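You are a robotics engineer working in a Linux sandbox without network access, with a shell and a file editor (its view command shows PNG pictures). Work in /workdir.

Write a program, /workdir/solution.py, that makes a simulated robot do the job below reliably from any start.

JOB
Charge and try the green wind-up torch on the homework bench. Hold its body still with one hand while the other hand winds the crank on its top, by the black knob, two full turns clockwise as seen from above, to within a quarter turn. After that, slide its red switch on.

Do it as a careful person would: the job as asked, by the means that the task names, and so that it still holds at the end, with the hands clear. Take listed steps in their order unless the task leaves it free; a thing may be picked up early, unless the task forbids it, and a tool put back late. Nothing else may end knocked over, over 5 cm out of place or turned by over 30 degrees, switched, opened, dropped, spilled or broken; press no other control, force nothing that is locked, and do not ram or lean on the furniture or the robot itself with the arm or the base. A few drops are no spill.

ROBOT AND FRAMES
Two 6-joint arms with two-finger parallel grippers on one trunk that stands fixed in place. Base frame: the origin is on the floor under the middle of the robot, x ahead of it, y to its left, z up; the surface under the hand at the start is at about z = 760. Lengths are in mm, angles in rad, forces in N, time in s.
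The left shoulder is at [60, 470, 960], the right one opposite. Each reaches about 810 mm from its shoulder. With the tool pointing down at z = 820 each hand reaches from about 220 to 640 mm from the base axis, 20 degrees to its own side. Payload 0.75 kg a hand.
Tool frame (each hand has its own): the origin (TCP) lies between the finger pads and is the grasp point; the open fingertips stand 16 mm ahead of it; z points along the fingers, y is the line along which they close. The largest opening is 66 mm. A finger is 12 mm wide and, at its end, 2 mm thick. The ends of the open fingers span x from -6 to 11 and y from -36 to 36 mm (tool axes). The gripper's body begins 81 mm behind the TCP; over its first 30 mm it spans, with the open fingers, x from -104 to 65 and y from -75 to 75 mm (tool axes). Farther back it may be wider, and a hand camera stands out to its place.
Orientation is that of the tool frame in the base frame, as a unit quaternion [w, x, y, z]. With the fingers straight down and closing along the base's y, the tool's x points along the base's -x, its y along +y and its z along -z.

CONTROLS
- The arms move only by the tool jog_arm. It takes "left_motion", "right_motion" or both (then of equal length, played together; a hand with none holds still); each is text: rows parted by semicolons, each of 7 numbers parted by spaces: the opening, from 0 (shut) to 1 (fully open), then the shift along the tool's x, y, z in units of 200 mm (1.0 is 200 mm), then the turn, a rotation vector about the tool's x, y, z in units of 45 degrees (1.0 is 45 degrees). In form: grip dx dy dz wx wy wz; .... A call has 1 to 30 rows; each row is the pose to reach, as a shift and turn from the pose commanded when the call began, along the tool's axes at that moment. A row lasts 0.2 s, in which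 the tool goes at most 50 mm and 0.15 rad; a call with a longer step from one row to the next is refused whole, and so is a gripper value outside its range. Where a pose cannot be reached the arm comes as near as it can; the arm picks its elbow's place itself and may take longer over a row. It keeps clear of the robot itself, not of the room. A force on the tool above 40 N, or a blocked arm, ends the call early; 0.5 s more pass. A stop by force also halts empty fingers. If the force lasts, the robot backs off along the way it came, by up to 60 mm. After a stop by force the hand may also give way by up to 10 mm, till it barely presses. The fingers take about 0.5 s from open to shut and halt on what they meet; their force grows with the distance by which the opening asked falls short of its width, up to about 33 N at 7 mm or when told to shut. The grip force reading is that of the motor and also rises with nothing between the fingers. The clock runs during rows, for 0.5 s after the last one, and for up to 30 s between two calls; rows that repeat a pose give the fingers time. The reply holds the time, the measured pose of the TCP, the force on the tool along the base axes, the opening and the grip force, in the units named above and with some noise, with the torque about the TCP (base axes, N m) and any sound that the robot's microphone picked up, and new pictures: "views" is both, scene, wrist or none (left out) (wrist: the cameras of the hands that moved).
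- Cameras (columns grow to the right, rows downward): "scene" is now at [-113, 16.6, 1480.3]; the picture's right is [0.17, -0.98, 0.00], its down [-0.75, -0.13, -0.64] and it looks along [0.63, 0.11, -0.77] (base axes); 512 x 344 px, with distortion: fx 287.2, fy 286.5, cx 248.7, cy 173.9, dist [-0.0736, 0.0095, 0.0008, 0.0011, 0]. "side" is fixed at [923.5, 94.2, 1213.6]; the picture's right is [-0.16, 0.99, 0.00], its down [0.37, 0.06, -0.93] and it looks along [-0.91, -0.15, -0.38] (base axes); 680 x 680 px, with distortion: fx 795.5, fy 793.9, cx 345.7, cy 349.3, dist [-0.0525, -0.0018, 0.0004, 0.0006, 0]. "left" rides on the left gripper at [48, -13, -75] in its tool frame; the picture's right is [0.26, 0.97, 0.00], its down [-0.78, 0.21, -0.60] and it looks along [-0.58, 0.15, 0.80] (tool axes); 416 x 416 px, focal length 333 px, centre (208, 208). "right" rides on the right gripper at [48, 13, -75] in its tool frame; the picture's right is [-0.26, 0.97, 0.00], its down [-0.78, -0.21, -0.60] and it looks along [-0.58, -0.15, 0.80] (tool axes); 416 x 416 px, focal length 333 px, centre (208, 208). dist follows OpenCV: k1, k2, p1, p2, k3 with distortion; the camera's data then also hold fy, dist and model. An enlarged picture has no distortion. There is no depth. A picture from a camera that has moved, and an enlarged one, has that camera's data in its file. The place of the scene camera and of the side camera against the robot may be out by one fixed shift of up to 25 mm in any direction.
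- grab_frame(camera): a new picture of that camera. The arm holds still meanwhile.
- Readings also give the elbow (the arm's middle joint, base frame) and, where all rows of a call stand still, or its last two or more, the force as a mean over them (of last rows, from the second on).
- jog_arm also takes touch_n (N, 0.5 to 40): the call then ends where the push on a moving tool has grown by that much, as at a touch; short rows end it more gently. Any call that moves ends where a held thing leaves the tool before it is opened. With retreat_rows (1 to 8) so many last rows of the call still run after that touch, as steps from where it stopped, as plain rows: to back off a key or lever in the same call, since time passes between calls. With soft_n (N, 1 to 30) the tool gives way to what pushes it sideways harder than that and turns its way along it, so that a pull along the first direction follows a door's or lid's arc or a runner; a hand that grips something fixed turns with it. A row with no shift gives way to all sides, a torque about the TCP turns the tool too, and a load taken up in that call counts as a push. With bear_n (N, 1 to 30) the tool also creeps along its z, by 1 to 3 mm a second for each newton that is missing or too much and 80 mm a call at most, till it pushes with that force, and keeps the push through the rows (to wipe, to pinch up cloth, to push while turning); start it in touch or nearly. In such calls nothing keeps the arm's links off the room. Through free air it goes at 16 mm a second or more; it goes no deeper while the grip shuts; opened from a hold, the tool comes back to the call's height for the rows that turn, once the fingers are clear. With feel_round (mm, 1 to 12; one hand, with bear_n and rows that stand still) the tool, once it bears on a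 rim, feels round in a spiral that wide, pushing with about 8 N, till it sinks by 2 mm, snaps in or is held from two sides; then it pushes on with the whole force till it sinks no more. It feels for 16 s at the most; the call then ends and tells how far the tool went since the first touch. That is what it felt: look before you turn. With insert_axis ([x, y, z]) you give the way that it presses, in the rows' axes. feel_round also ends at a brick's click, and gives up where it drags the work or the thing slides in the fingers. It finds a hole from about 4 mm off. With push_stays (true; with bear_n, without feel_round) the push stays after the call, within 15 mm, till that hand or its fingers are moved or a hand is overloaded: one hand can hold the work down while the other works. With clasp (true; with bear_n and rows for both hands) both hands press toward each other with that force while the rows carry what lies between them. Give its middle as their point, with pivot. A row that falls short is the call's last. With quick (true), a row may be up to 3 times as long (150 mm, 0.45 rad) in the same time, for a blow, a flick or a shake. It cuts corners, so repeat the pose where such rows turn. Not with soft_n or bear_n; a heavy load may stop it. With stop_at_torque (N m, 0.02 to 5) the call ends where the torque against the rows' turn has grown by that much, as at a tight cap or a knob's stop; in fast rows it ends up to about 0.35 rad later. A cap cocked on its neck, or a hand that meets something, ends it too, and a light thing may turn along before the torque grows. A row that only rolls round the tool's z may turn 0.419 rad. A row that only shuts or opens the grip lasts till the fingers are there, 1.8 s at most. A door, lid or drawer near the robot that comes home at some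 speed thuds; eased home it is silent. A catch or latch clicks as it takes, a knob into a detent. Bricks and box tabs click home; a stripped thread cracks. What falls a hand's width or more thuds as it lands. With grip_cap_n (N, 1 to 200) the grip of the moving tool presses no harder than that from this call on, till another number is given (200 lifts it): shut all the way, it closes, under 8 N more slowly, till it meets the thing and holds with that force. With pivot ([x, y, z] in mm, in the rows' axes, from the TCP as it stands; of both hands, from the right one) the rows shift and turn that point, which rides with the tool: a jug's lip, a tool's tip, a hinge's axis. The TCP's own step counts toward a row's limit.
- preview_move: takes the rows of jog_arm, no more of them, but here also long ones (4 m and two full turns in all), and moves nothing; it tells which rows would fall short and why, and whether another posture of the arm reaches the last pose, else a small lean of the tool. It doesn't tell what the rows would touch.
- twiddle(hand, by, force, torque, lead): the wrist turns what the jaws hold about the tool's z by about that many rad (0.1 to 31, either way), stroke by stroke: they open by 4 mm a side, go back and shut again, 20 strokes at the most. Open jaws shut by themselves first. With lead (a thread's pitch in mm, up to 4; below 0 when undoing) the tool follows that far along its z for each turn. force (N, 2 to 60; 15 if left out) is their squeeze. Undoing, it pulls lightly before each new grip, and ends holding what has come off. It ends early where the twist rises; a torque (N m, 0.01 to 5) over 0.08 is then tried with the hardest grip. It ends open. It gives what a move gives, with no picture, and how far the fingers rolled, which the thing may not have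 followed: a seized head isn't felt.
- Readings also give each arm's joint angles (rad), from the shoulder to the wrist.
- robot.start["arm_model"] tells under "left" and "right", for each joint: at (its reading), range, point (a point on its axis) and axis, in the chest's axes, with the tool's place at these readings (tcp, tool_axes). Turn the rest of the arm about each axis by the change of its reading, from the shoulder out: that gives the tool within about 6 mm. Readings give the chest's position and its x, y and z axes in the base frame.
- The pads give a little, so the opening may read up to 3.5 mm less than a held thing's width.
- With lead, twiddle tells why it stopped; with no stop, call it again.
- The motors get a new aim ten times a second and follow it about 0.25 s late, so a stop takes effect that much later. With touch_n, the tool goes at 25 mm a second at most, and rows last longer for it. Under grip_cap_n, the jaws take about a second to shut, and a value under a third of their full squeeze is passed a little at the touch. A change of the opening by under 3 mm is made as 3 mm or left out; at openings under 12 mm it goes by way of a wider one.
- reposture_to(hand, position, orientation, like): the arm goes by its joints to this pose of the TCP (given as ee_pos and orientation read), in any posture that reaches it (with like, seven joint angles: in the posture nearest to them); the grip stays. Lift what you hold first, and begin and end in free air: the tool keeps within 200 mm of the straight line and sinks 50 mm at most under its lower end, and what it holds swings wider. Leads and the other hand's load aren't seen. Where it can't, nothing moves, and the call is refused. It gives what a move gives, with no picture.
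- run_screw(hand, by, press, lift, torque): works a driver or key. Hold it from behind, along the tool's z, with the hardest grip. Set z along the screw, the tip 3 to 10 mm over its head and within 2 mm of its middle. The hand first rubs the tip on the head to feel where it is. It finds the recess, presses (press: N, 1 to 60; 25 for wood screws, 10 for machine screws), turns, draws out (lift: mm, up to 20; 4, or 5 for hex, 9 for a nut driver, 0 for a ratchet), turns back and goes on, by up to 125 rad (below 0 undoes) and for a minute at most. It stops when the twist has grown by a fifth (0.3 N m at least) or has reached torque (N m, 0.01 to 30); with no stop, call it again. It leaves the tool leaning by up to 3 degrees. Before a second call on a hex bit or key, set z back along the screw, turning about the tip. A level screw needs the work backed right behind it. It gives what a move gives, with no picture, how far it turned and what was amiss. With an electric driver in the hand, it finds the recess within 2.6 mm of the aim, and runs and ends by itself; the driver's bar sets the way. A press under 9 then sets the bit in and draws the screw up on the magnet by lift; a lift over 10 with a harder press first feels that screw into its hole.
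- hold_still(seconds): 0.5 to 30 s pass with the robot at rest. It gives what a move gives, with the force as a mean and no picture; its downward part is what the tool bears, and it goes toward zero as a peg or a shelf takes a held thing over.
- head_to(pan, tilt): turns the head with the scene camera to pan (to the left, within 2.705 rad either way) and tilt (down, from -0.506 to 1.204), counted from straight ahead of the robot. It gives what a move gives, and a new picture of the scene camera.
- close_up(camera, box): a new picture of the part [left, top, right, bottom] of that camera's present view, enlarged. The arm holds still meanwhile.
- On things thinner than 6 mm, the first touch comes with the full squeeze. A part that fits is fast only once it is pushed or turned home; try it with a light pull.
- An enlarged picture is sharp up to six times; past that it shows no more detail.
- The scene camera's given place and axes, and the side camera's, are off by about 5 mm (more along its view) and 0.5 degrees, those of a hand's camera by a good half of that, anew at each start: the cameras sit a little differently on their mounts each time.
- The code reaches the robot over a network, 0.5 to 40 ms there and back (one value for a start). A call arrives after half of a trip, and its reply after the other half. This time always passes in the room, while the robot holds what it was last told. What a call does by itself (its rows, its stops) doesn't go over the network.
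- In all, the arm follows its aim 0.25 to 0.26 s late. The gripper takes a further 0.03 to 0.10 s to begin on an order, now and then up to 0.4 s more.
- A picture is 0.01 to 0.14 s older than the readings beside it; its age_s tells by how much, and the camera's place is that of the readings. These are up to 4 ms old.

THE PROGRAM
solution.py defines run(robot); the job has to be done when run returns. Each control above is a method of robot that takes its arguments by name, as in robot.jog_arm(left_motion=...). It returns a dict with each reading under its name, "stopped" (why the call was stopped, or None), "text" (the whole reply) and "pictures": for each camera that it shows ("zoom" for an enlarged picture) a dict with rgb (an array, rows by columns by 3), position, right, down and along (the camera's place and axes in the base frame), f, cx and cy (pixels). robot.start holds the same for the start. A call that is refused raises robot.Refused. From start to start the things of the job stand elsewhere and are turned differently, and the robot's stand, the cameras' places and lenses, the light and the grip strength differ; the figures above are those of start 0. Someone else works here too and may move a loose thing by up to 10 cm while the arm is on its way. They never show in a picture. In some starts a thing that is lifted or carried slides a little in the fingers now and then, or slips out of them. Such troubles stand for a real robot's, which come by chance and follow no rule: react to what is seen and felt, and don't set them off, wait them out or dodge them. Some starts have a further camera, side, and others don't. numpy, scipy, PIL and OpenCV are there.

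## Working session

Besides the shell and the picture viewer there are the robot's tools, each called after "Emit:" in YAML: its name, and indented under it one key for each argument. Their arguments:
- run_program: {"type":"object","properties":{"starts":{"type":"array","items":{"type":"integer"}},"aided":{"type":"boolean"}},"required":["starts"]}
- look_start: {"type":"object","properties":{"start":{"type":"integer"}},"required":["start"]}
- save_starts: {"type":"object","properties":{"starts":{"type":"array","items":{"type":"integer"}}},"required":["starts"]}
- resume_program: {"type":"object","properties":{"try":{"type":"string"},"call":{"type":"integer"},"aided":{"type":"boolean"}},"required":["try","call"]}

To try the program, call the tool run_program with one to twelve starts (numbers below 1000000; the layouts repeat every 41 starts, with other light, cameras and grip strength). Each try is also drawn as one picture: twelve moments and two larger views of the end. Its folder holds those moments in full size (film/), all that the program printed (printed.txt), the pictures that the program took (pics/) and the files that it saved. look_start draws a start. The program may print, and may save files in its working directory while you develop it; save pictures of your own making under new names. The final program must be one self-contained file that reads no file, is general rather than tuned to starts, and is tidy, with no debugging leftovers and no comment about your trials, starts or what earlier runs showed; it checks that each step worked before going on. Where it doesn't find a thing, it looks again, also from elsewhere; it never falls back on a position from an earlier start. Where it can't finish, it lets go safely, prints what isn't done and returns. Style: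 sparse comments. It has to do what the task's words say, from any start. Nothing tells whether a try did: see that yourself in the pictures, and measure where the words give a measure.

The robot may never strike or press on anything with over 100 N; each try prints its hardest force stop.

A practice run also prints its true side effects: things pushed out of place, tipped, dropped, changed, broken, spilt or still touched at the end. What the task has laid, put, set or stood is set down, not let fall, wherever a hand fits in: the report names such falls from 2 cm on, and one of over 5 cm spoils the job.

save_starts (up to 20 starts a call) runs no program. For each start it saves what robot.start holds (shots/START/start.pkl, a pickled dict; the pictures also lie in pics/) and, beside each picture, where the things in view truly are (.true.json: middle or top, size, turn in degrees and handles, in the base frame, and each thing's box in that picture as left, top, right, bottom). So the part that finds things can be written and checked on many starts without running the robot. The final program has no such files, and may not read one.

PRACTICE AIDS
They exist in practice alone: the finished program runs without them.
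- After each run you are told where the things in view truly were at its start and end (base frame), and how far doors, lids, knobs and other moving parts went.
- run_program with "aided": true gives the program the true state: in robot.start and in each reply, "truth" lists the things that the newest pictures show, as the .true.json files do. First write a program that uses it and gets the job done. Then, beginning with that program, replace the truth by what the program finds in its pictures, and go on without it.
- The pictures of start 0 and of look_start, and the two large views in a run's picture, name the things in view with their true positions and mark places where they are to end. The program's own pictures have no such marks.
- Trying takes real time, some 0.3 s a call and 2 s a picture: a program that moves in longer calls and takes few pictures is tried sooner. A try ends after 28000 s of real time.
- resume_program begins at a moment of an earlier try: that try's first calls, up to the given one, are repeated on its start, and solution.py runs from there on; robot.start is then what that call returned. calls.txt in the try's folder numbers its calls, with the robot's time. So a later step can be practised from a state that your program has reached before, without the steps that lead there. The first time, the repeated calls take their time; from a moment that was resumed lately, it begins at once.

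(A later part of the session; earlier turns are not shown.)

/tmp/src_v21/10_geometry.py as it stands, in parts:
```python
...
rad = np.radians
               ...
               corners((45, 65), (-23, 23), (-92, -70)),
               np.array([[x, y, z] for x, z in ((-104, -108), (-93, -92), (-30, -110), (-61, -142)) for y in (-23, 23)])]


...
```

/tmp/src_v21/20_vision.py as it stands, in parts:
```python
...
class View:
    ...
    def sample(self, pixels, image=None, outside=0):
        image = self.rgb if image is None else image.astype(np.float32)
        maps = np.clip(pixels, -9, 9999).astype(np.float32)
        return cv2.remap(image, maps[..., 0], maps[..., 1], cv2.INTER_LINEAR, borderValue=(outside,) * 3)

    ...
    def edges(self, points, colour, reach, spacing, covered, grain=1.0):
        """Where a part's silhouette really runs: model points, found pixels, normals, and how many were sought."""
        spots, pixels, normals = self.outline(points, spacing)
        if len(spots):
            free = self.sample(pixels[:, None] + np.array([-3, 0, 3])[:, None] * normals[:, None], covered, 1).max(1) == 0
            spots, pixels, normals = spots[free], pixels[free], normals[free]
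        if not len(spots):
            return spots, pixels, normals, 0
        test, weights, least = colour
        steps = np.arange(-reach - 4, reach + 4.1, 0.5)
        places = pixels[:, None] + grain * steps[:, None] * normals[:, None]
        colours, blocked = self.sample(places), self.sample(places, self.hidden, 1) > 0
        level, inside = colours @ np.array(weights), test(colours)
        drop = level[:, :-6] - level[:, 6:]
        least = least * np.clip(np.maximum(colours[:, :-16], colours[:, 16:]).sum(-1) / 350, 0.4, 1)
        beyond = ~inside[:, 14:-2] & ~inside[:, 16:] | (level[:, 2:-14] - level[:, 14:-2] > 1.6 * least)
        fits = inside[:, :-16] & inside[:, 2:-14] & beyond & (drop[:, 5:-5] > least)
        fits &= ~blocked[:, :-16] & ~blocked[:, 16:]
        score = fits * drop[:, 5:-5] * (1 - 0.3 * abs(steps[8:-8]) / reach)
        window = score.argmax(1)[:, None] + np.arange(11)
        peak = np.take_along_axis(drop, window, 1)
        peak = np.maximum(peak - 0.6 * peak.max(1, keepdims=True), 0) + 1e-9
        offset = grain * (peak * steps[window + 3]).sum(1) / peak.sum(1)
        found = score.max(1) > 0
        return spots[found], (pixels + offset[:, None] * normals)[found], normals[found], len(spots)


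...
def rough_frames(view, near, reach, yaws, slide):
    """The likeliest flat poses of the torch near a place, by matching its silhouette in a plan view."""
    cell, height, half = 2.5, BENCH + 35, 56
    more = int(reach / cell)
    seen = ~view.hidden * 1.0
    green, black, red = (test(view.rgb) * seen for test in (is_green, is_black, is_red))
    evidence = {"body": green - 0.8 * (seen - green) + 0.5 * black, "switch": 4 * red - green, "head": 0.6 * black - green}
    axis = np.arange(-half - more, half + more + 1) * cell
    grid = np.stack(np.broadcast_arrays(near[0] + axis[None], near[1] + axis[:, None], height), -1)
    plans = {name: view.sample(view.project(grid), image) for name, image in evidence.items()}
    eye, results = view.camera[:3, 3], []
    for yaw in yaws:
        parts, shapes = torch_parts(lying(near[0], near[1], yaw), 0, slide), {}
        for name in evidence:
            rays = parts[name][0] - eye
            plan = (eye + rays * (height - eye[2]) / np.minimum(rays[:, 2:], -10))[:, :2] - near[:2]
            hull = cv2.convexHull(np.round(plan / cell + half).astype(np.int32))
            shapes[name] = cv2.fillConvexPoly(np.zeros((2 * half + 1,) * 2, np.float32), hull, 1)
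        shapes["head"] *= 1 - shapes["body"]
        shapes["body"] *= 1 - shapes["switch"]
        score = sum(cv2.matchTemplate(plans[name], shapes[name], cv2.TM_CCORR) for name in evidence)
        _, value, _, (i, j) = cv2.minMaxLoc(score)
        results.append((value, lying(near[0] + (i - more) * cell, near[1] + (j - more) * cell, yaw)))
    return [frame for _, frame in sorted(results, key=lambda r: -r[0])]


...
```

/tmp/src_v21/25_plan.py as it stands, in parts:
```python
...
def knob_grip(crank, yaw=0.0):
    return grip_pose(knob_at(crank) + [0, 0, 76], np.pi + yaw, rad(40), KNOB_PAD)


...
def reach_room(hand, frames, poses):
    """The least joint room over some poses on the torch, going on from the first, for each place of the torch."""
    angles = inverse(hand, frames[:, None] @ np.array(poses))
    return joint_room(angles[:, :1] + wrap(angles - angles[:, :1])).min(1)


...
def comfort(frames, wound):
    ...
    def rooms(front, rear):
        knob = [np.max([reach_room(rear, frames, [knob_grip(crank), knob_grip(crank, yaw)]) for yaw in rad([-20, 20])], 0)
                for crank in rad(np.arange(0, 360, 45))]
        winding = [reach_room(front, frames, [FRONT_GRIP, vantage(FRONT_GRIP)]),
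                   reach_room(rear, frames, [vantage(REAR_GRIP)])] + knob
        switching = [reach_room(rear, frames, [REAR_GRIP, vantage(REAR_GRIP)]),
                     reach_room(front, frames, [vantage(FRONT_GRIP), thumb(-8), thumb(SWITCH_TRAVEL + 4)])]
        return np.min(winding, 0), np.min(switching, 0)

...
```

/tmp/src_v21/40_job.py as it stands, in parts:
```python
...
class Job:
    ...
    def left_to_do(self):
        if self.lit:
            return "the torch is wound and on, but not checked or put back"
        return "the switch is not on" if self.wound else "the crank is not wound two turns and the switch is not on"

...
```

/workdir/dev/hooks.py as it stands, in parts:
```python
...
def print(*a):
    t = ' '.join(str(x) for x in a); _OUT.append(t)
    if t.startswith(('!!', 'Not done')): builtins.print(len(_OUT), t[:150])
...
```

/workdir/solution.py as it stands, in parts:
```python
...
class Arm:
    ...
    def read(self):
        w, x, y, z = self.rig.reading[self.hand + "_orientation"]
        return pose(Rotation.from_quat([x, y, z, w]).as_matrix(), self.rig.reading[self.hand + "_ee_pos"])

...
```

```bash
cd /workdir && cat src/40_job.py
```

```text
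# ---------------------------------------------------------------- the job

ANY_YAW, SAME_YAW = rad(np.arange(0, 360, 10)), rad(np.arange(-20, 21, 10))
HEAD_POSES = [(0.0, 0.85), (-0.5, 0.8), (0.5, 0.8), (0.0, 0.6), (0.0, 1.05), (-1.0, 0.85), (1.0, 0.85)]
# How far off the torch may be in height, tilt, crank angle and switch travel, at a first look and at later ones.
FIRST_LOOK, NEAR_LOOK, HELD_LOOK = (8, 3, 8, 0.5), (3, 1, 4, 0.5), (10, 3, 4, 0.5)
CRANK_LOOK, SWITCH_LOOK = (3, 1, 40, 0.5), (4, 2, 4, 8)
WINDING, WINDING_SLACK, STROKE = rad(732), rad(8), rad(60)
ABOVE_KNOB, TRIAL_LIFT, CARRY_LIFT = 40.0, 33.0, 18.0
HOLD_DOWN, CRANK_FORCE, SWITCH_FORCES = 20.0, 20.0, (9.0, 18.0, 27.0)


class Job:
    def __init__(self, robot):
        self.rig = Rig(robot)
        self.arms = self.rig.arms
        self.bench = self.torch = self.home = self.crank = self.crank_goal = None
        self.slide, self.wound, self.lit = 0.0, False, False
        self.holder = self.held = None

    def left_to_do(self):
        if self.lit:
            return "the torch is wound and on, but not checked or put back"
        return "the switch is not on" if self.wound else "the crank is not wound two turns and the switch is not on"

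    def do(self):
        self.find_cameras()
        for attempts_left in range(5, -1, -1):
            try:
                if not self.wound:
                    self.wind(self.take_hold())
                self.switch_on(self.take_hold())
                return self.finish()
            except Setback:
                if not attempts_left:
                    raise

    # ---- looking

    def find_cameras(self):
        for hand, arm in self.arms.items():
            offset = mount_offset(View(self.rig.robot.start["pictures"][hand]), arm.read(), arm.gap())
            arm.park()
            if offset is None:
                offset = mount_offset(View(self.rig.picture(hand)), arm.read(), arm.gap())
            if offset is not None:
                arm.mount = offset

    def note_crank(self, angle):
        self.crank = angle if self.crank is None else self.crank + wrap(angle - self.crank)

    def survey(self):
        """Find the torch and map the bench with the head camera, the hands out of the way."""
        self.let_go()
        for arm in self.arms.values():
            arm.forget()
        for pan, tilt in HEAD_POSES:
            scene = self.rig.scene(pan, tilt)
            for place in green_places(scene)[:3]:
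                guess = Sighting(lying(*place[:2], 0), 0, self.slide)
                seen = search(self.rig.zoom(scene, place), guess, 45, ANY_YAW, (1, 0.3, 180, 8))
                if seen and seen.shows("switch", 3, 0.2):
                    self.torch, self.bench = levelled(seen.frame), Bench(scene, seen)
                    self.note_crank(seen.crank)
                    self.slide = np.clip(seen.slide, 0, SWITCH_TRAVEL) if self.wound else 0.0
                    return
        raise Unfinished("the torch is not in sight")

    def sight(self, arm, reach=12, slack=NEAR_LOOK):
        """Look for the torch with a hand's camera, and bring the hand's and the torch's place into agreement."""
        view = self.rig.view(self.rig.picture(arm.hand), arm.hand)
        seen = search(view, Sighting(self.torch, self.crank, self.slide), reach + 20, SAME_YAW, slack)
        if seen is None or apart(levelled(seen.frame), self.torch)[0] > reach:
            return None
        if self.holder is None:
            self.torch = levelled(seen.frame)
        arm.correct(self.torch @ np.linalg.inv(seen.frame) @ arm.tool())
        if seen.shows_crank():
            self.note_crank(seen.crank)
        return seen

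    def inspect(self, arm, grip):
        """Bring a hand over a grip and find the torch from there, or else from a little higher."""
        arm.rise(110)
        arm.swing(self.torch @ vantage(grip))
        arm.limber()
        seen = self.sight(arm, 45, FIRST_LOOK)
        if seen is None and self.holder is not None:
            arm.move(self.torch @ raised(vantage(grip), 30))
            seen = self.sight(arm, 45, FIRST_LOOK)
        return seen

    # ---- gripping

    def grasp(self, arm, grip):
        """Lower the open hand and grip the body; False if the torch is no longer there or something is in the way."""
        for hover in (above(grip, 80), above(grip, LOW_HOVER)):
            arm.move(self.torch @ hover)
            if not self.sight(arm):
                break
            arm.settle(self.torch @ hover, 3)
        else:
            if arm.move(self.torch @ grip, 8) and arm.settle(self.torch @ grip, 2) < 6:
                arm.grip(0)
                if self.has_body(arm):
                    return True
        self.release(arm)
        return False

    @staticmethod
    def has_body(arm):
        return abs(arm.gap() - BODY_WIDTH + 1) < 4

    def hold_down(self, arm):
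        self.holder = arm
        self.sight(arm)
        self.rig.send({arm: [arm.slack(), arm.brace(HOLD_DOWN / 2), arm.brace(HOLD_DOWN)]})
        self.held = np.linalg.inv(arm.tool()) @ self.torch

    def follow_holder(self):
        if not self.has_body(self.holder):
            raise Setback("the torch slipped from the holding hand")
        self.torch = levelled(self.holder.tool() @ self.held)

    def release(self, arm):
        if arm.opening < 1:
            on_body = self.has_body(arm)
            self.rig.send({arm: [arm.slack()]})
            arm.grip(66)
            if on_body:
                arm.move(self.torch @ above(self.on_torch(arm), LOW_HOVER), 8)
        if self.holder is arm:
            self.holder = None
        arm.rise(110)

    def let_go(self):
        for arm in sorted(self.arms.values(), key=lambda arm: arm is self.holder):
            self.release(arm)
            arm.park()

    def sinking(self, arm, grip):
        """How far the lifted torch has sunk in the fingers, if the picture shows that."""
        expected = arm.tool() @ np.linalg.inv(grip)
        view = self.rig.view(self.rig.picture(arm.hand), arm.hand)
        seen = search(view, Sighting(expected, self.crank, self.slide), 20, SAME_YAW, HELD_LOOK)
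        return max(((expected - seen.frame) @ grip)[2, 3], 0) if seen else 0

    def carry(self, arm, goal):
        """Lift the gripped torch, move it low over the bench to a goal and set it down; sooner if it slides."""
        self.sight(arm)
        grip = self.on_torch(arm)
        sag = arm.lift(self.torch @ raised(grip, TRIAL_LIFT))
        arrived, stops = False, 0
        for _ in range(30):
            sunk = self.sinking(arm, grip)
            self.torch = levelled(arm.tool() @ np.linalg.inv(grip))
            if arrived or stops > 4 or sunk > 8 or not self.has_body(arm):
                break
            count = steps_needed(self.torch, goal, 12, 0.06) * (1 + (stops > 0))
            leg = way_between(self.torch, goal, np.arange(1, min(count, 9) + 1) / count)
            done = arm.drive([arm.joints_for(frame @ raised(grip, CARRY_LIFT + sag)) for frame in leg], learn=False)
            arrived, stops = done and count == len(leg), stops + (not done)
        for _ in range(2):
            if not self.has_body(arm) or arm.move(self.torch @ raised(grip, sunk - 4), 5, learn=False):
                break
        self.release(arm)

    def grip_body(self, hand, grip):
        """Grip the torch with one hand, the other out of the way; False if that fails."""
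        self.arms[OTHER[hand]].park()
        if not self.inspect(self.arms[hand], grip):
            return False
        self.bench.align(self.torch)
        return self.grasp(self.arms[hand], grip)

    def plan(self, choices):
        home = self.torch if self.home is None else self.home
        goals = home_goals(self.bench, home) if self.lit else work_goals(self.bench, self.torch, home, self.wound)
        return plan_carry(self.bench, self.torch, *goals, choices)

    def relocate(self):
        """Carry the torch towards where it is wanted next; False if it could not be gripped."""
        plan = self.plan(itertools.product(HANDS, carrying_grips(self.crank)))
        if plan is None:
            raise Unfinished("the torch lies out of reach")
        _, hand, grip, _ = plan
        if not self.grip_body(hand, grip):
            return False
        if self.home is None:
            self.home = self.torch
        self.carry(self.arms[hand], (self.plan([(hand, grip)]) or plan)[-1])
        return True

    def lies_well(self, leeway):
        """Whether the hands have about as much room at the torch as anywhere on the bench."""
        fitness, here = COMFORT[self.wound] - self.bench.drawback(PLACES), comfort(self.torch[None], self.wound)[0]
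        if max(here, COMFORT[self.wound][fitness.argmax()]) < LEAST_COMFORT:
            raise Unfinished("the bench has no free place that both hands reach")
        return here > LEAST_COMFORT and here - self.bench.drawback(self.torch[None])[0] > fitness.max() - leeway

    def take_hold(self):
        """Have one hand hold the body down, at a place where the other can do the next step; gives that other arm."""
        carried = False
        for attempt in range(10):
            if not carried:
                self.survey()
            front = front_hand(self.torch)
            hand, grip = (OTHER[front], REAR_GRIP) if self.wound else (front, FRONT_GRIP)
            if not self.lies_well((0.2 if self.wound else 0.07) + 0.02 * attempt):
                carried = self.relocate()
            elif self.grip_body(hand, grip):
                self.hold_down(self.arms[hand])
                return self.arms[OTHER[hand]]
            else:
                carried = False
        raise Unfinished("the torch could not be taken hold of")

    def finish(self):
        """With the hands clear, see that the switch is still on; take the torch back if it was carried far."""
        for _ in range(6):
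            self.survey()
            self.lit = self.slide > SWITCH_TRAVEL / 3
            if not self.lit:
                raise Setback("the switch is off again")
            if self.home is None or straying(self.torch, self.home) < NEAR_HOME:
                return
            self.relocate()
        raise Unfinished("the torch could not be carried")

    # ---- working on the held torch

    def labour(self, arm, poses, forces):
        """Drive a hand against expected forces, all in the torch's frame, while the holder takes up the reaction."""
        poses, forces = self.torch @ np.array(poses), np.array(forces) @ self.torch[:3, :3].T
        path = [arm.joints_for(p) for p in poses]
        spots = apply(np.linalg.inv(self.holder.tool()) @ poses, PAD)[:, 0]
        done = self.rig.send({arm: arm.commands(path, [arm.lead(q, force) for q, force in zip(path, forces)]),
                              self.holder: [self.holder.brace(HOLD_DOWN, -f, spot) for f, spot in zip(forces, spots)]})
        self.follow_holder()
        return done

    def ease(self, arm):
        self.rig.send({arm: [arm.slack()], self.holder: [self.holder.brace(HOLD_DOWN)]})
        self.follow_holder()

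    def on_torch(self, arm):
        return np.linalg.inv(self.torch) @ arm.tool()

    def rehearse(self, arm):
        """Calibrate the arm by pictures from both ends of two strokes, made in the air above the crank."""
        samples = []
        for crank in (self.crank - np.pi, self.crank):
            poses = plan_stroke(arm.hand, self.torch, crank, STROKE)
            for grip in (poses[-1], poses[0]):
                arm.move(self.torch @ raised(grip, ABOVE_KNOB + 5), 20)
                if self.sight(arm, 20):
                    samples.append((arm.joints(), arm.tool()))
        if len(samples) > 2:
            arm.calibrate(samples)

    def find_knob(self, arm, height):
        """Turn the open hand for the next stroke, around the knob or above it, and see where the crank stands."""
        arm.move(self.torch @ raised(plan_stroke(arm.hand, self.torch, self.crank, STROKE)[0], height), 25)
        seen = self.sight(arm, 15, CRANK_LOOK)
        return seen and seen.shows_crank()

    def stroke(self, arm, around, force):
        """Grip the knob and wind it on with a force; gives how far the hand fell short, or None if it missed the knob."""
        poses = plan_stroke(arm.hand, self.torch, self.crank, self.crank - self.crank_goal)
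        if not around:
            arm.move(self.torch @ raised(poses[0], ABOVE_KNOB), 20)
            arm.settle(self.torch @ raised(poses[0], ABOVE_KNOB), 3)
        arm.move(self.torch @ poses[0], 25 if around else 8)
        if arm.settle(self.torch @ poses[0], 2) > 5:
            return None
        self.ease(arm)
        short = None
        if abs(arm.grip(0) - KNOB_WIDTH + 1) < 3:
            angles = np.array([crank_under(p) for p in poses[1:]])
            self.labour(arm, poses[1:], force * np.c_[np.sin(angles), -np.cos(angles), 0 * angles])
            self.note_crank(crank_under(self.on_torch(arm)))
            short = THROW * wrap(self.crank - angles[-1])
            self.ease(arm)
        arm.grip(50)
        return short

    def wind(self, arm):
        if not self.inspect(arm, raised(REAR_GRIP, 20)):
            raise Setback("the winding hand's camera does not find the torch")
        self.rehearse(arm)
        force, around, reached, idle = 4.0, False, np.inf, 0
        while idle < 8:
            short, idle = None, idle + 1
            if self.find_knob(arm, 3 if around else ABOVE_KNOB + 5 * idle):
                if self.crank_goal is None:
                    self.crank_goal = self.crank - WINDING
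                if self.crank < self.crank_goal + WINDING_SLACK:
                    self.wound = True
                    return
                if self.crank < reached - rad(5):
                    reached, idle = self.crank, 0
                short = self.stroke(arm, around, force)
            around = short is not None
            if around:
                force = np.clip(force + 0.35 * np.clip(short, -8, 8), 0, CRANK_FORCE)
            else:
                arm.rise(KNOB_TOP + 35)
        raise Setback("the crank does not go round")

    def push_switch(self, arm, most):
        """Push the switch along, harder only while it doesn't give, up to its end or a greatest force."""
        self.ease(arm)
        height = np.clip(self.on_torch(arm)[2, 3] - thumb(0)[2, 3], 0, 6)
        force, travel = 0.0, -np.inf
        for _ in range(20):
            before, travel = travel, self.on_torch(arm)[0, 3] - thumb(0)[0, 3]
            if travel - before < 2:
                if force >= most or before > SWITCH_TRAVEL - 0.5:
                    break
                force += 3
            if travel > SWITCH_TRAVEL + 5:
                break
            poses = [thumb(travel + step, height) for step in (2.5, 5)]
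            if not self.labour(arm, poses, [(force, 0, 0)] * 2):
                break
        self.ease(arm)

    def switch_on(self, arm):
        if not self.inspect(arm, FRONT_GRIP):
            raise Setback("the pushing hand's camera does not find the torch")
        start = thumb(-8)
        for most in SWITCH_FORCES + (None,):
            arm.move(self.torch @ raised(start, 50))
            seen = self.sight(arm, 20, SWITCH_LOOK)
            if not (seen and seen.shows("switch", 8, 0.4)):
                raise Setback("the switch is not in sight")
            self.slide = np.clip(seen.slide, 0, SWITCH_TRAVEL)
            if self.slide > SWITCH_TRAVEL - 1:
                self.lit = True
                return
            if most is None:
                raise Setback("the switch does not slide")
            arm.grip(3)
            arm.move(self.torch @ raised(start, 20), 8)
            arm.settle(self.torch @ raised(start, 20), 2)
            arm.move(self.torch @ start, 4, learn=False)
            self.push_switch(arm, most)
            arm.move(self.torch @ raised(start, 30), 8)
            arm.grip(66)


def run(robot):
    job = Job(robot)
    try:
        job.do()
    except (Unfinished, Setback, robot.Refused) as reason:
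        print(f"Not done: {job.left_to_do()} ({reason}).")
    try:
        job.let_go()
    except robot.Refused as reason:
        print(f"Not done: the hands are not clear ({reason}).")
```

```bash
cd /workdir && python - <<'E'
import re
p='src/40_job.py'; s=open(p).read()
s=s.replace('''            return "the torch is wound and on, but not checked or put back"
        return "the switch is not on" if self.wound else "the crank is not wound two turns and the switch is not on"
''','''            return "the last check of the switch, or taking the torch back"
        return "sliding the switch on" if self.wound else "winding the crank two turns, and sliding the switch on"
''')
s=s.replace('''    except (Unfinished, Setback, robot.Refused) as reason:
        print(f"Not done: {job.left_to_do()} ({reason}).")''','''    except Exception as reason:
        print(f"Not done: {job.left_to_do()} ({reason}).")''')
s=s.replace('''print(f"Not done: the hands are not clear ({reason}).")''','''print(f"Not done: taking the hands clear ({reason}).")''')
open(p,'w').write(s)
E
cat > dev/final.sh <<'E'
python - <<'P'
import glob
open('/workdir/solution.py','w').write("\n\n\n".join(open(f).read().strip("\n") for f in sorted(glob.glob('/workdir/src/*.py')))+"\n")
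P
E
sh dev/final.sh; awk 'length>120{print FILENAME": "FNR": "length}' src/*.py; python -m pyflakes solution.py 2>&1 | head; python - <<'E'
import re,collections,time
s=open('/workdir/solution.py').read()
names=collections.Counter(re.findall(r'[A-Za-z_][A-Za-z_0-9]*',s))
defs=set(re.findall(r'def (\w+)',s))|set(re.findall(r'\b([A-Z][A-Z_]{2,})\b',s))|set(re.findall(r'self\.(\w+)',s))
print([d for d in defs if names[d]<2])
t=time.time()
import importlib.util
sp=importlib.util.spec_from_file_location('s','/workdir/solution.py'); m=importlib.util.module_from_spec(sp); sp.loader.exec_module(m); print(time.time()-t)
E
cat dev/hooks.py | head -80; cat dev/tp3.py
```

```text
src/10_geometry.py: 184: 121
src/20_vision.py: 108: 122
src/20_vision.py: 241: 123
src/25_plan.py: 46: 122
src/40_job.py: 268: 122
python3.13: No module named pyflakes
['TM_CCORR', 'RETR_EXTERNAL', 'MORPH_OPEN', 'INTER_LINEAR', 'MORPH_CLOSE', 'run', 'CC_STAT_AREA', 'CHAIN_APPROX_SIMPLE']
1.6744778156280518

# ======== development hooks
import pickle, time
np.set_printoptions(precision=1, suppress=True, linewidth=220)
LOG = []; MOVES = []
import builtins
_OUT = []
def print(*a):
    t = ' '.join(str(x) for x in a); _OUT.append(t)
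    if t.startswith(('!!', 'Not done')): builtins.print(len(_OUT), t[:150])
def _draw(view, s, k=2):
    im = np.clip(view.rgb, 0, 255).astype(np.uint8)[..., ::-1].copy()
    im[view.hidden] = im[view.hidden] // 2 + np.array([50, 0, 50], np.uint8)
    im = cv2.resize(im, None, fx=k, fy=k, interpolation=cv2.INTER_CUBIC)
    if s is not None:
        for n, P in torch_parts(s.frame, s.crank, s.slide).items():
            uv = view.project(view.facing(P))
            H = cv2.convexHull(np.round((uv * k + (k - 1) / 2) * 16).astype(np.int32))
            cv2.polylines(im, [H], True, (255, 255, 0), 1, cv2.LINE_AA, 4)
    return im
def _truth(reply):
    t = {x['name']: x for x in reply.get('truth') or []}
    out = ''
    if 'wind-up torch' in t:
        x = t['wind-up torch']; out += ' T %s yaw %s tilt %s' % (x['centre'], x['yaw'], x['tilt'])
    if 'torch crank' in t: out += ' crank %s' % t['torch crank']['now']
    if 'wind-up torch switch' in t: out += ' sw %s' % t['wind-up torch switch']['now']
    return out
_send = Rig.send
def send(rig, paths):
    r = _send(rig, paths); R = rig.reading
    extra = [l for l in R['text'].split('\n') if any(w in l for w in ('reach', 'sound', 'heard', 'stop', 'clear')) and 'stops so far' not in l]
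    for self, aims in paths.items():
        print('  %s t=%.1f rows=%d tool=%s lag=%s F=%s gap=%.1f/%.1f %s %s%s' % (self.hand[0], R['t'], len(aims), self.tool()[:3, 3],
          (1000 * (self.joints() - inverse(self.hand, self.aim))).round().astype(int), R[self.hand + '_contact_force'], self.gap(), R[self.hand + '_grasp_force'], R['stopped'] or '', extra or '', _truth(R)))
    MOVES.append({'hands': [a.hand for a in paths], 'aims': {h: a.aim for h, a in rig.arms.items()}, 'tools': {h: a.tool() for h, a in rig.arms.items()}, 'reply': {k: v for k, v in R.items() if k != 'pictures'}})
    return r
Rig.send = send
_search = search
def search(view, *a):
    t0 = time.process_time(); s = _search(view, *a); n = len(LOG)
    LOG.append((dict(view.__dict__), (dict(a[0].__dict__),) + a[1:])); cv2.imwrite('fit%02d.jpg' % n, _draw(view, s, 1.5))
    if s is None: print('FIT', n, None)
    else: print('FIT', n, s.frame[:3, 3], 'yaw %.1f' % np.degrees(heading(s.frame)), 'tilt', np.degrees(s.frame[:2, 2]), 'crank %.1f slide %.1f' % (np.degrees(wrap(s.crank)), s.slide), list(s.matched.values()), list(s.sought.values()), s.doubt, 'g %.2f %.2f' % (s.green_inside, s.green_around), '%.1fs' % (time.process_time() - t0))
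    return s
_run = run
def run(robot):
    try: _run(robot)
    finally:
        open('log.txt', 'w').write('\n'.join(_OUT) + '\n')
        for d, a in LOG: d['rgb'] = d['rgb'].astype(np.uint8)
        pickle.dump(LOG, open('log.pkl', 'wb')); pickle.dump(MOVES, open('moves.pkl', 'wb'))
_labour = Job.labour
def labour(self, arm, poses, forces):
    r = _labour(self, arm, poses, forces)
    print('    LABOUR f=%.1f' % np.linalg.norm(forces[-1]), 'err', self.on_torch(arm)[:3, 3] - poses[-1][:3, 3], 'torch', self.torch[:2, 3], '%.1f' % np.degrees(heading(self.torch)), 'crank %.0f' % (-90 - np.degrees(self.crank)) if not self.wound else 'travel %.1f' % (self.on_torch(arm)[0, 3] - thumb(0)[0, 3]), _truth(self.rig.reading))
    if SIDE and self.wound and 'side' in self.rig.robot.start['pictures']:
        v = View(self.rig.robot.start['pictures']['side']); c = v.project(apply(self.torch, SWITCH)[0])
        self.rig.robot.close_up(camera='side', box=[int(x) for x in np.r_[c - 60, c + 60]])
    return r
Job.labour = labour
SIDE = False
_limber = Arm.limber
def limber(self):
    _limber(self); print('    LAGS', self.hand, (self.lag * 1000).round().astype(int).tolist())
Arm.limber = limber
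_sinking = Job.sinking
def sinking(self, arm, grip):
    r = _sinking(self, arm, grip); print('    SUNK', r); return r
Job.sinking = sinking
_cal = Arm.calibrate
def calibrate(self, s):
    _cal(self, s); print('    BIAS', self.hand, np.degrees(self.bias), len(s))
Arm.calibrate = calibrate
for _name in ('survey', 'inspect', 'grasp', 'release', 'carry', 'wind', 'switch_on', 'let_go', 'sight', 'rehearse', 'push_switch', 'finish'):
    def _wrap(name, f):
        def g(self, *a, **k):
            if name != 'sight': print('>>', name, *[x.hand for x in a if isinstance(x, Arm)], *['%s/%.0f/%.0f' % (x[:3, 3], np.degrees(heading(x)), np.degrees(np.arcsin(x[2, 0]))) for x in a if isinstance(x, np.ndarray)])
            try: r = f(self, *a, **k)
            except Setback as e:
import sys; sys.path.insert(0,'/workdir/dev')
from tv import *
ALL=rad(np.arange(0,360,10))
for i in (map(int,sys.argv[1:]) if sys.argv[1:] else range(41)):
    s=pickle.load(open(f'shots/{i}/start.pkl','rb')); t0=time.time()
    T={t['name']:t for t in json.load(open(f'shots/{i}/pics/000_scene.true.json'))['things']}
    v=View(s['pictures']['scene']); pl=green_places(v); f=rough_frames(v,pl[0],40,ALL,0)[0]
    f=rough_frames(v,f[:3,3],15,heading(f)+rad(np.arange(-8,9,2)),0)[0]
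    b=Bench(v,Sighting(f,rad(-90),0)); d=np.array(T['wind-up torch']['centre'][:2])-f[:2,3]; b.origin+=d; f[:2,3]+=d
    out='%2d %s %4d'%(i,f[:2,3].round(),np.degrees(heading(f)))
    for wound in (False,True):
        best=(COMFORT[wound]-b.drawback(PLACES)).max(); G=carrying_grips(rad(-102 if wound else -90))
        for attempt in range(4):
            c=comfort(f[None],wound)[0]; fit=c-b.drawback(f[None])[0]
            if fit>best-(.2 if wound else .07)-.02*attempt and c>LEAST_COMFORT: break
            plan=plan_carry(b,f,wound,[(h,g) for h in HANDS for g in G])
            if plan is None: out+=' NONE'; break
            g=plan[2]; q=inverse(plan[1],f@g); f=plan[3]
            out+=' %s x%.0f t%.0f q3 %.2f ->%s %d'%(plan[1][0],apply(g,PAD)[0,0],np.degrees(np.arcsin(g[2,0])),q[2],f[:2,3],np.degrees(heading(f)))
        out+=' | %.2f/%.2f'%(fit,best)
        if not wound:
            h=OTHER[front_hand(f)]; c=rad(-90); L=[]; Q=[]
            while c>rad(-450):
                P=plan_stroke(h,f,c,rad(60)); l=wrap(c-crank_under(P[-1])); L.append(round(np.degrees(l))); c-=l; Q+=list(inverse(h,f@np.array(P)))
            out+=' n%d q3 %.2f'%(len(L),np.array(Q)[:,2].min())
    print(out,'thumb q3 %.2f'%inverse(front_hand(f),f@thumb(18))[2])
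```

```bash
cd /workdir && python - <<'E'
def rep(p,a,b):
    s=open(p).read(); assert s.count(a)==1,(p,a); open(p,'w').write(s.replace(a,b))
rep('src/10_geometry.py','''               np.array([[x, y, z] for x, z in ((-104, -108), (-93, -92), (-30, -110), (-61, -142)) for y in (-23, 23)])]''',
'''               np.array([[x, y, z] for x, z in ((-104, -108), (-93, -92), (-30, -110), (-61, -142))
                         for y in (-23, 23)])]''')
rep('src/20_vision.py','''            free = self.sample(pixels[:, None] + np.array([-3, 0, 3])[:, None] * normals[:, None], covered, 1).max(1) == 0
''','''            astride = pixels[:, None] + np.array([-3, 0, 3])[:, None] * normals[:, None]
            free = self.sample(astride, covered, 1).max(1) == 0
''')
rep('src/20_vision.py','''    evidence = {"body": green - 0.8 * (seen - green) + 0.5 * black, "switch": 4 * red - green, "head": 0.6 * black - green}
''','''    evidence = {"body": green - 0.8 * (seen - green) + 0.5 * black, "switch": 4 * red - green,
                "head": 0.6 * black - green}
''')
rep('src/25_plan.py','''        knob = [np.max([reach_room(rear, frames, [knob_grip(crank), knob_grip(crank, yaw)]) for yaw in rad([-20, 20])], 0)
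                for crank in rad(np.arange(0, 360, 45))]
''','''        knob = [np.max([reach_room(rear, frames, [knob_grip(crank), knob_grip(crank, yaw)])
                        for yaw in rad([-20, 20])], 0) for crank in rad(np.arange(0, 360, 45))]
''')
rep('src/40_job.py','''"""Grip the knob and wind it on with a force; gives how far the hand fell short, or None if it missed the knob."""''',
'''"""Grip the knob and wind it on with a force; gives how far the hand fell short, or None if it missed."""''')
E
sh dev/final.sh; awk 'length>120{print FILENAME": "FNR": "length}' solution.py; wc solution.py; python -c "import solution"; grep -n -i -E "truth|open\(|pickle|start [0-9]|trial|debug" solution.py; cp -r src /tmp/src_v22; cat dev/tv.py | head -20
```

```text
 1325  7502 62089 solution.py
426:            trial = state(v)
427:            return np.concatenate([((view.project(apply(place(name, *trial), spots)) - pixels) * normals).sum(1)
973:ABOVE_KNOB, TRIAL_LIFT, CARRY_LIFT = 40.0, 33.0, 18.0
1116:        sag = arm.lift(self.torch @ raised(grip, TRIAL_LIFT))
import sys,pickle,json,time; sys.path.insert(0,'/workdir/dev')
exec("".join(open("/workdir/src/"+f).read() for f in sorted(__import__("os").listdir("/workdir/src")) if f[0] in "123"))
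from mont import mont
np.set_printoptions(precision=2, suppress=True, linewidth=200)
def toolpose(s,h):
    q=s[h+'_orientation']; return pose(Rotation.from_quat([*q[1:],q[0]]).as_matrix(),s[h+'_ee_pos'])
def draw(view,s,k=2):
    im=np.clip(view.rgb,0,255).astype(np.uint8)[...,::-1].copy(); im[view.hidden]=im[view.hidden]//2+np.array([50,0,50],np.uint8)
    im=cv2.resize(im,None,fx=k,fy=k,interpolation=cv2.INTER_CUBIC)
    if s is not None:
      for n,P in torch_parts(s.frame,s.crank,s.slide).items():
        uv=view.project(view.facing(P)); H=cv2.convexHull(np.round((uv*k+(k-1)/2)*16).astype(np.int32)); cv2.polylines(im,[H],True,(255,255,0),1,cv2.LINE_AA,4)
    return im
ALL=rad(np.arange(0,360,10.)); CR=rad(np.arange(0,360,4.))
if __name__=='__main__':
    Dm=np.load('dev/camoff.npy'); E=[]
    for i in range(41):
        s=pickle.load(open(f'shots/{i}/start.pkl','rb')); t0=time.time()
        T={t['name']:t for t in json.load(open(f'shots/{i}/pics/000_scene.true.json'))['things']}['wind-up torch']
        offs=[mount_offset(View(s['pictures'][h]),toolpose(s,h),66) for h in HANDS]; t1=time.time()
```

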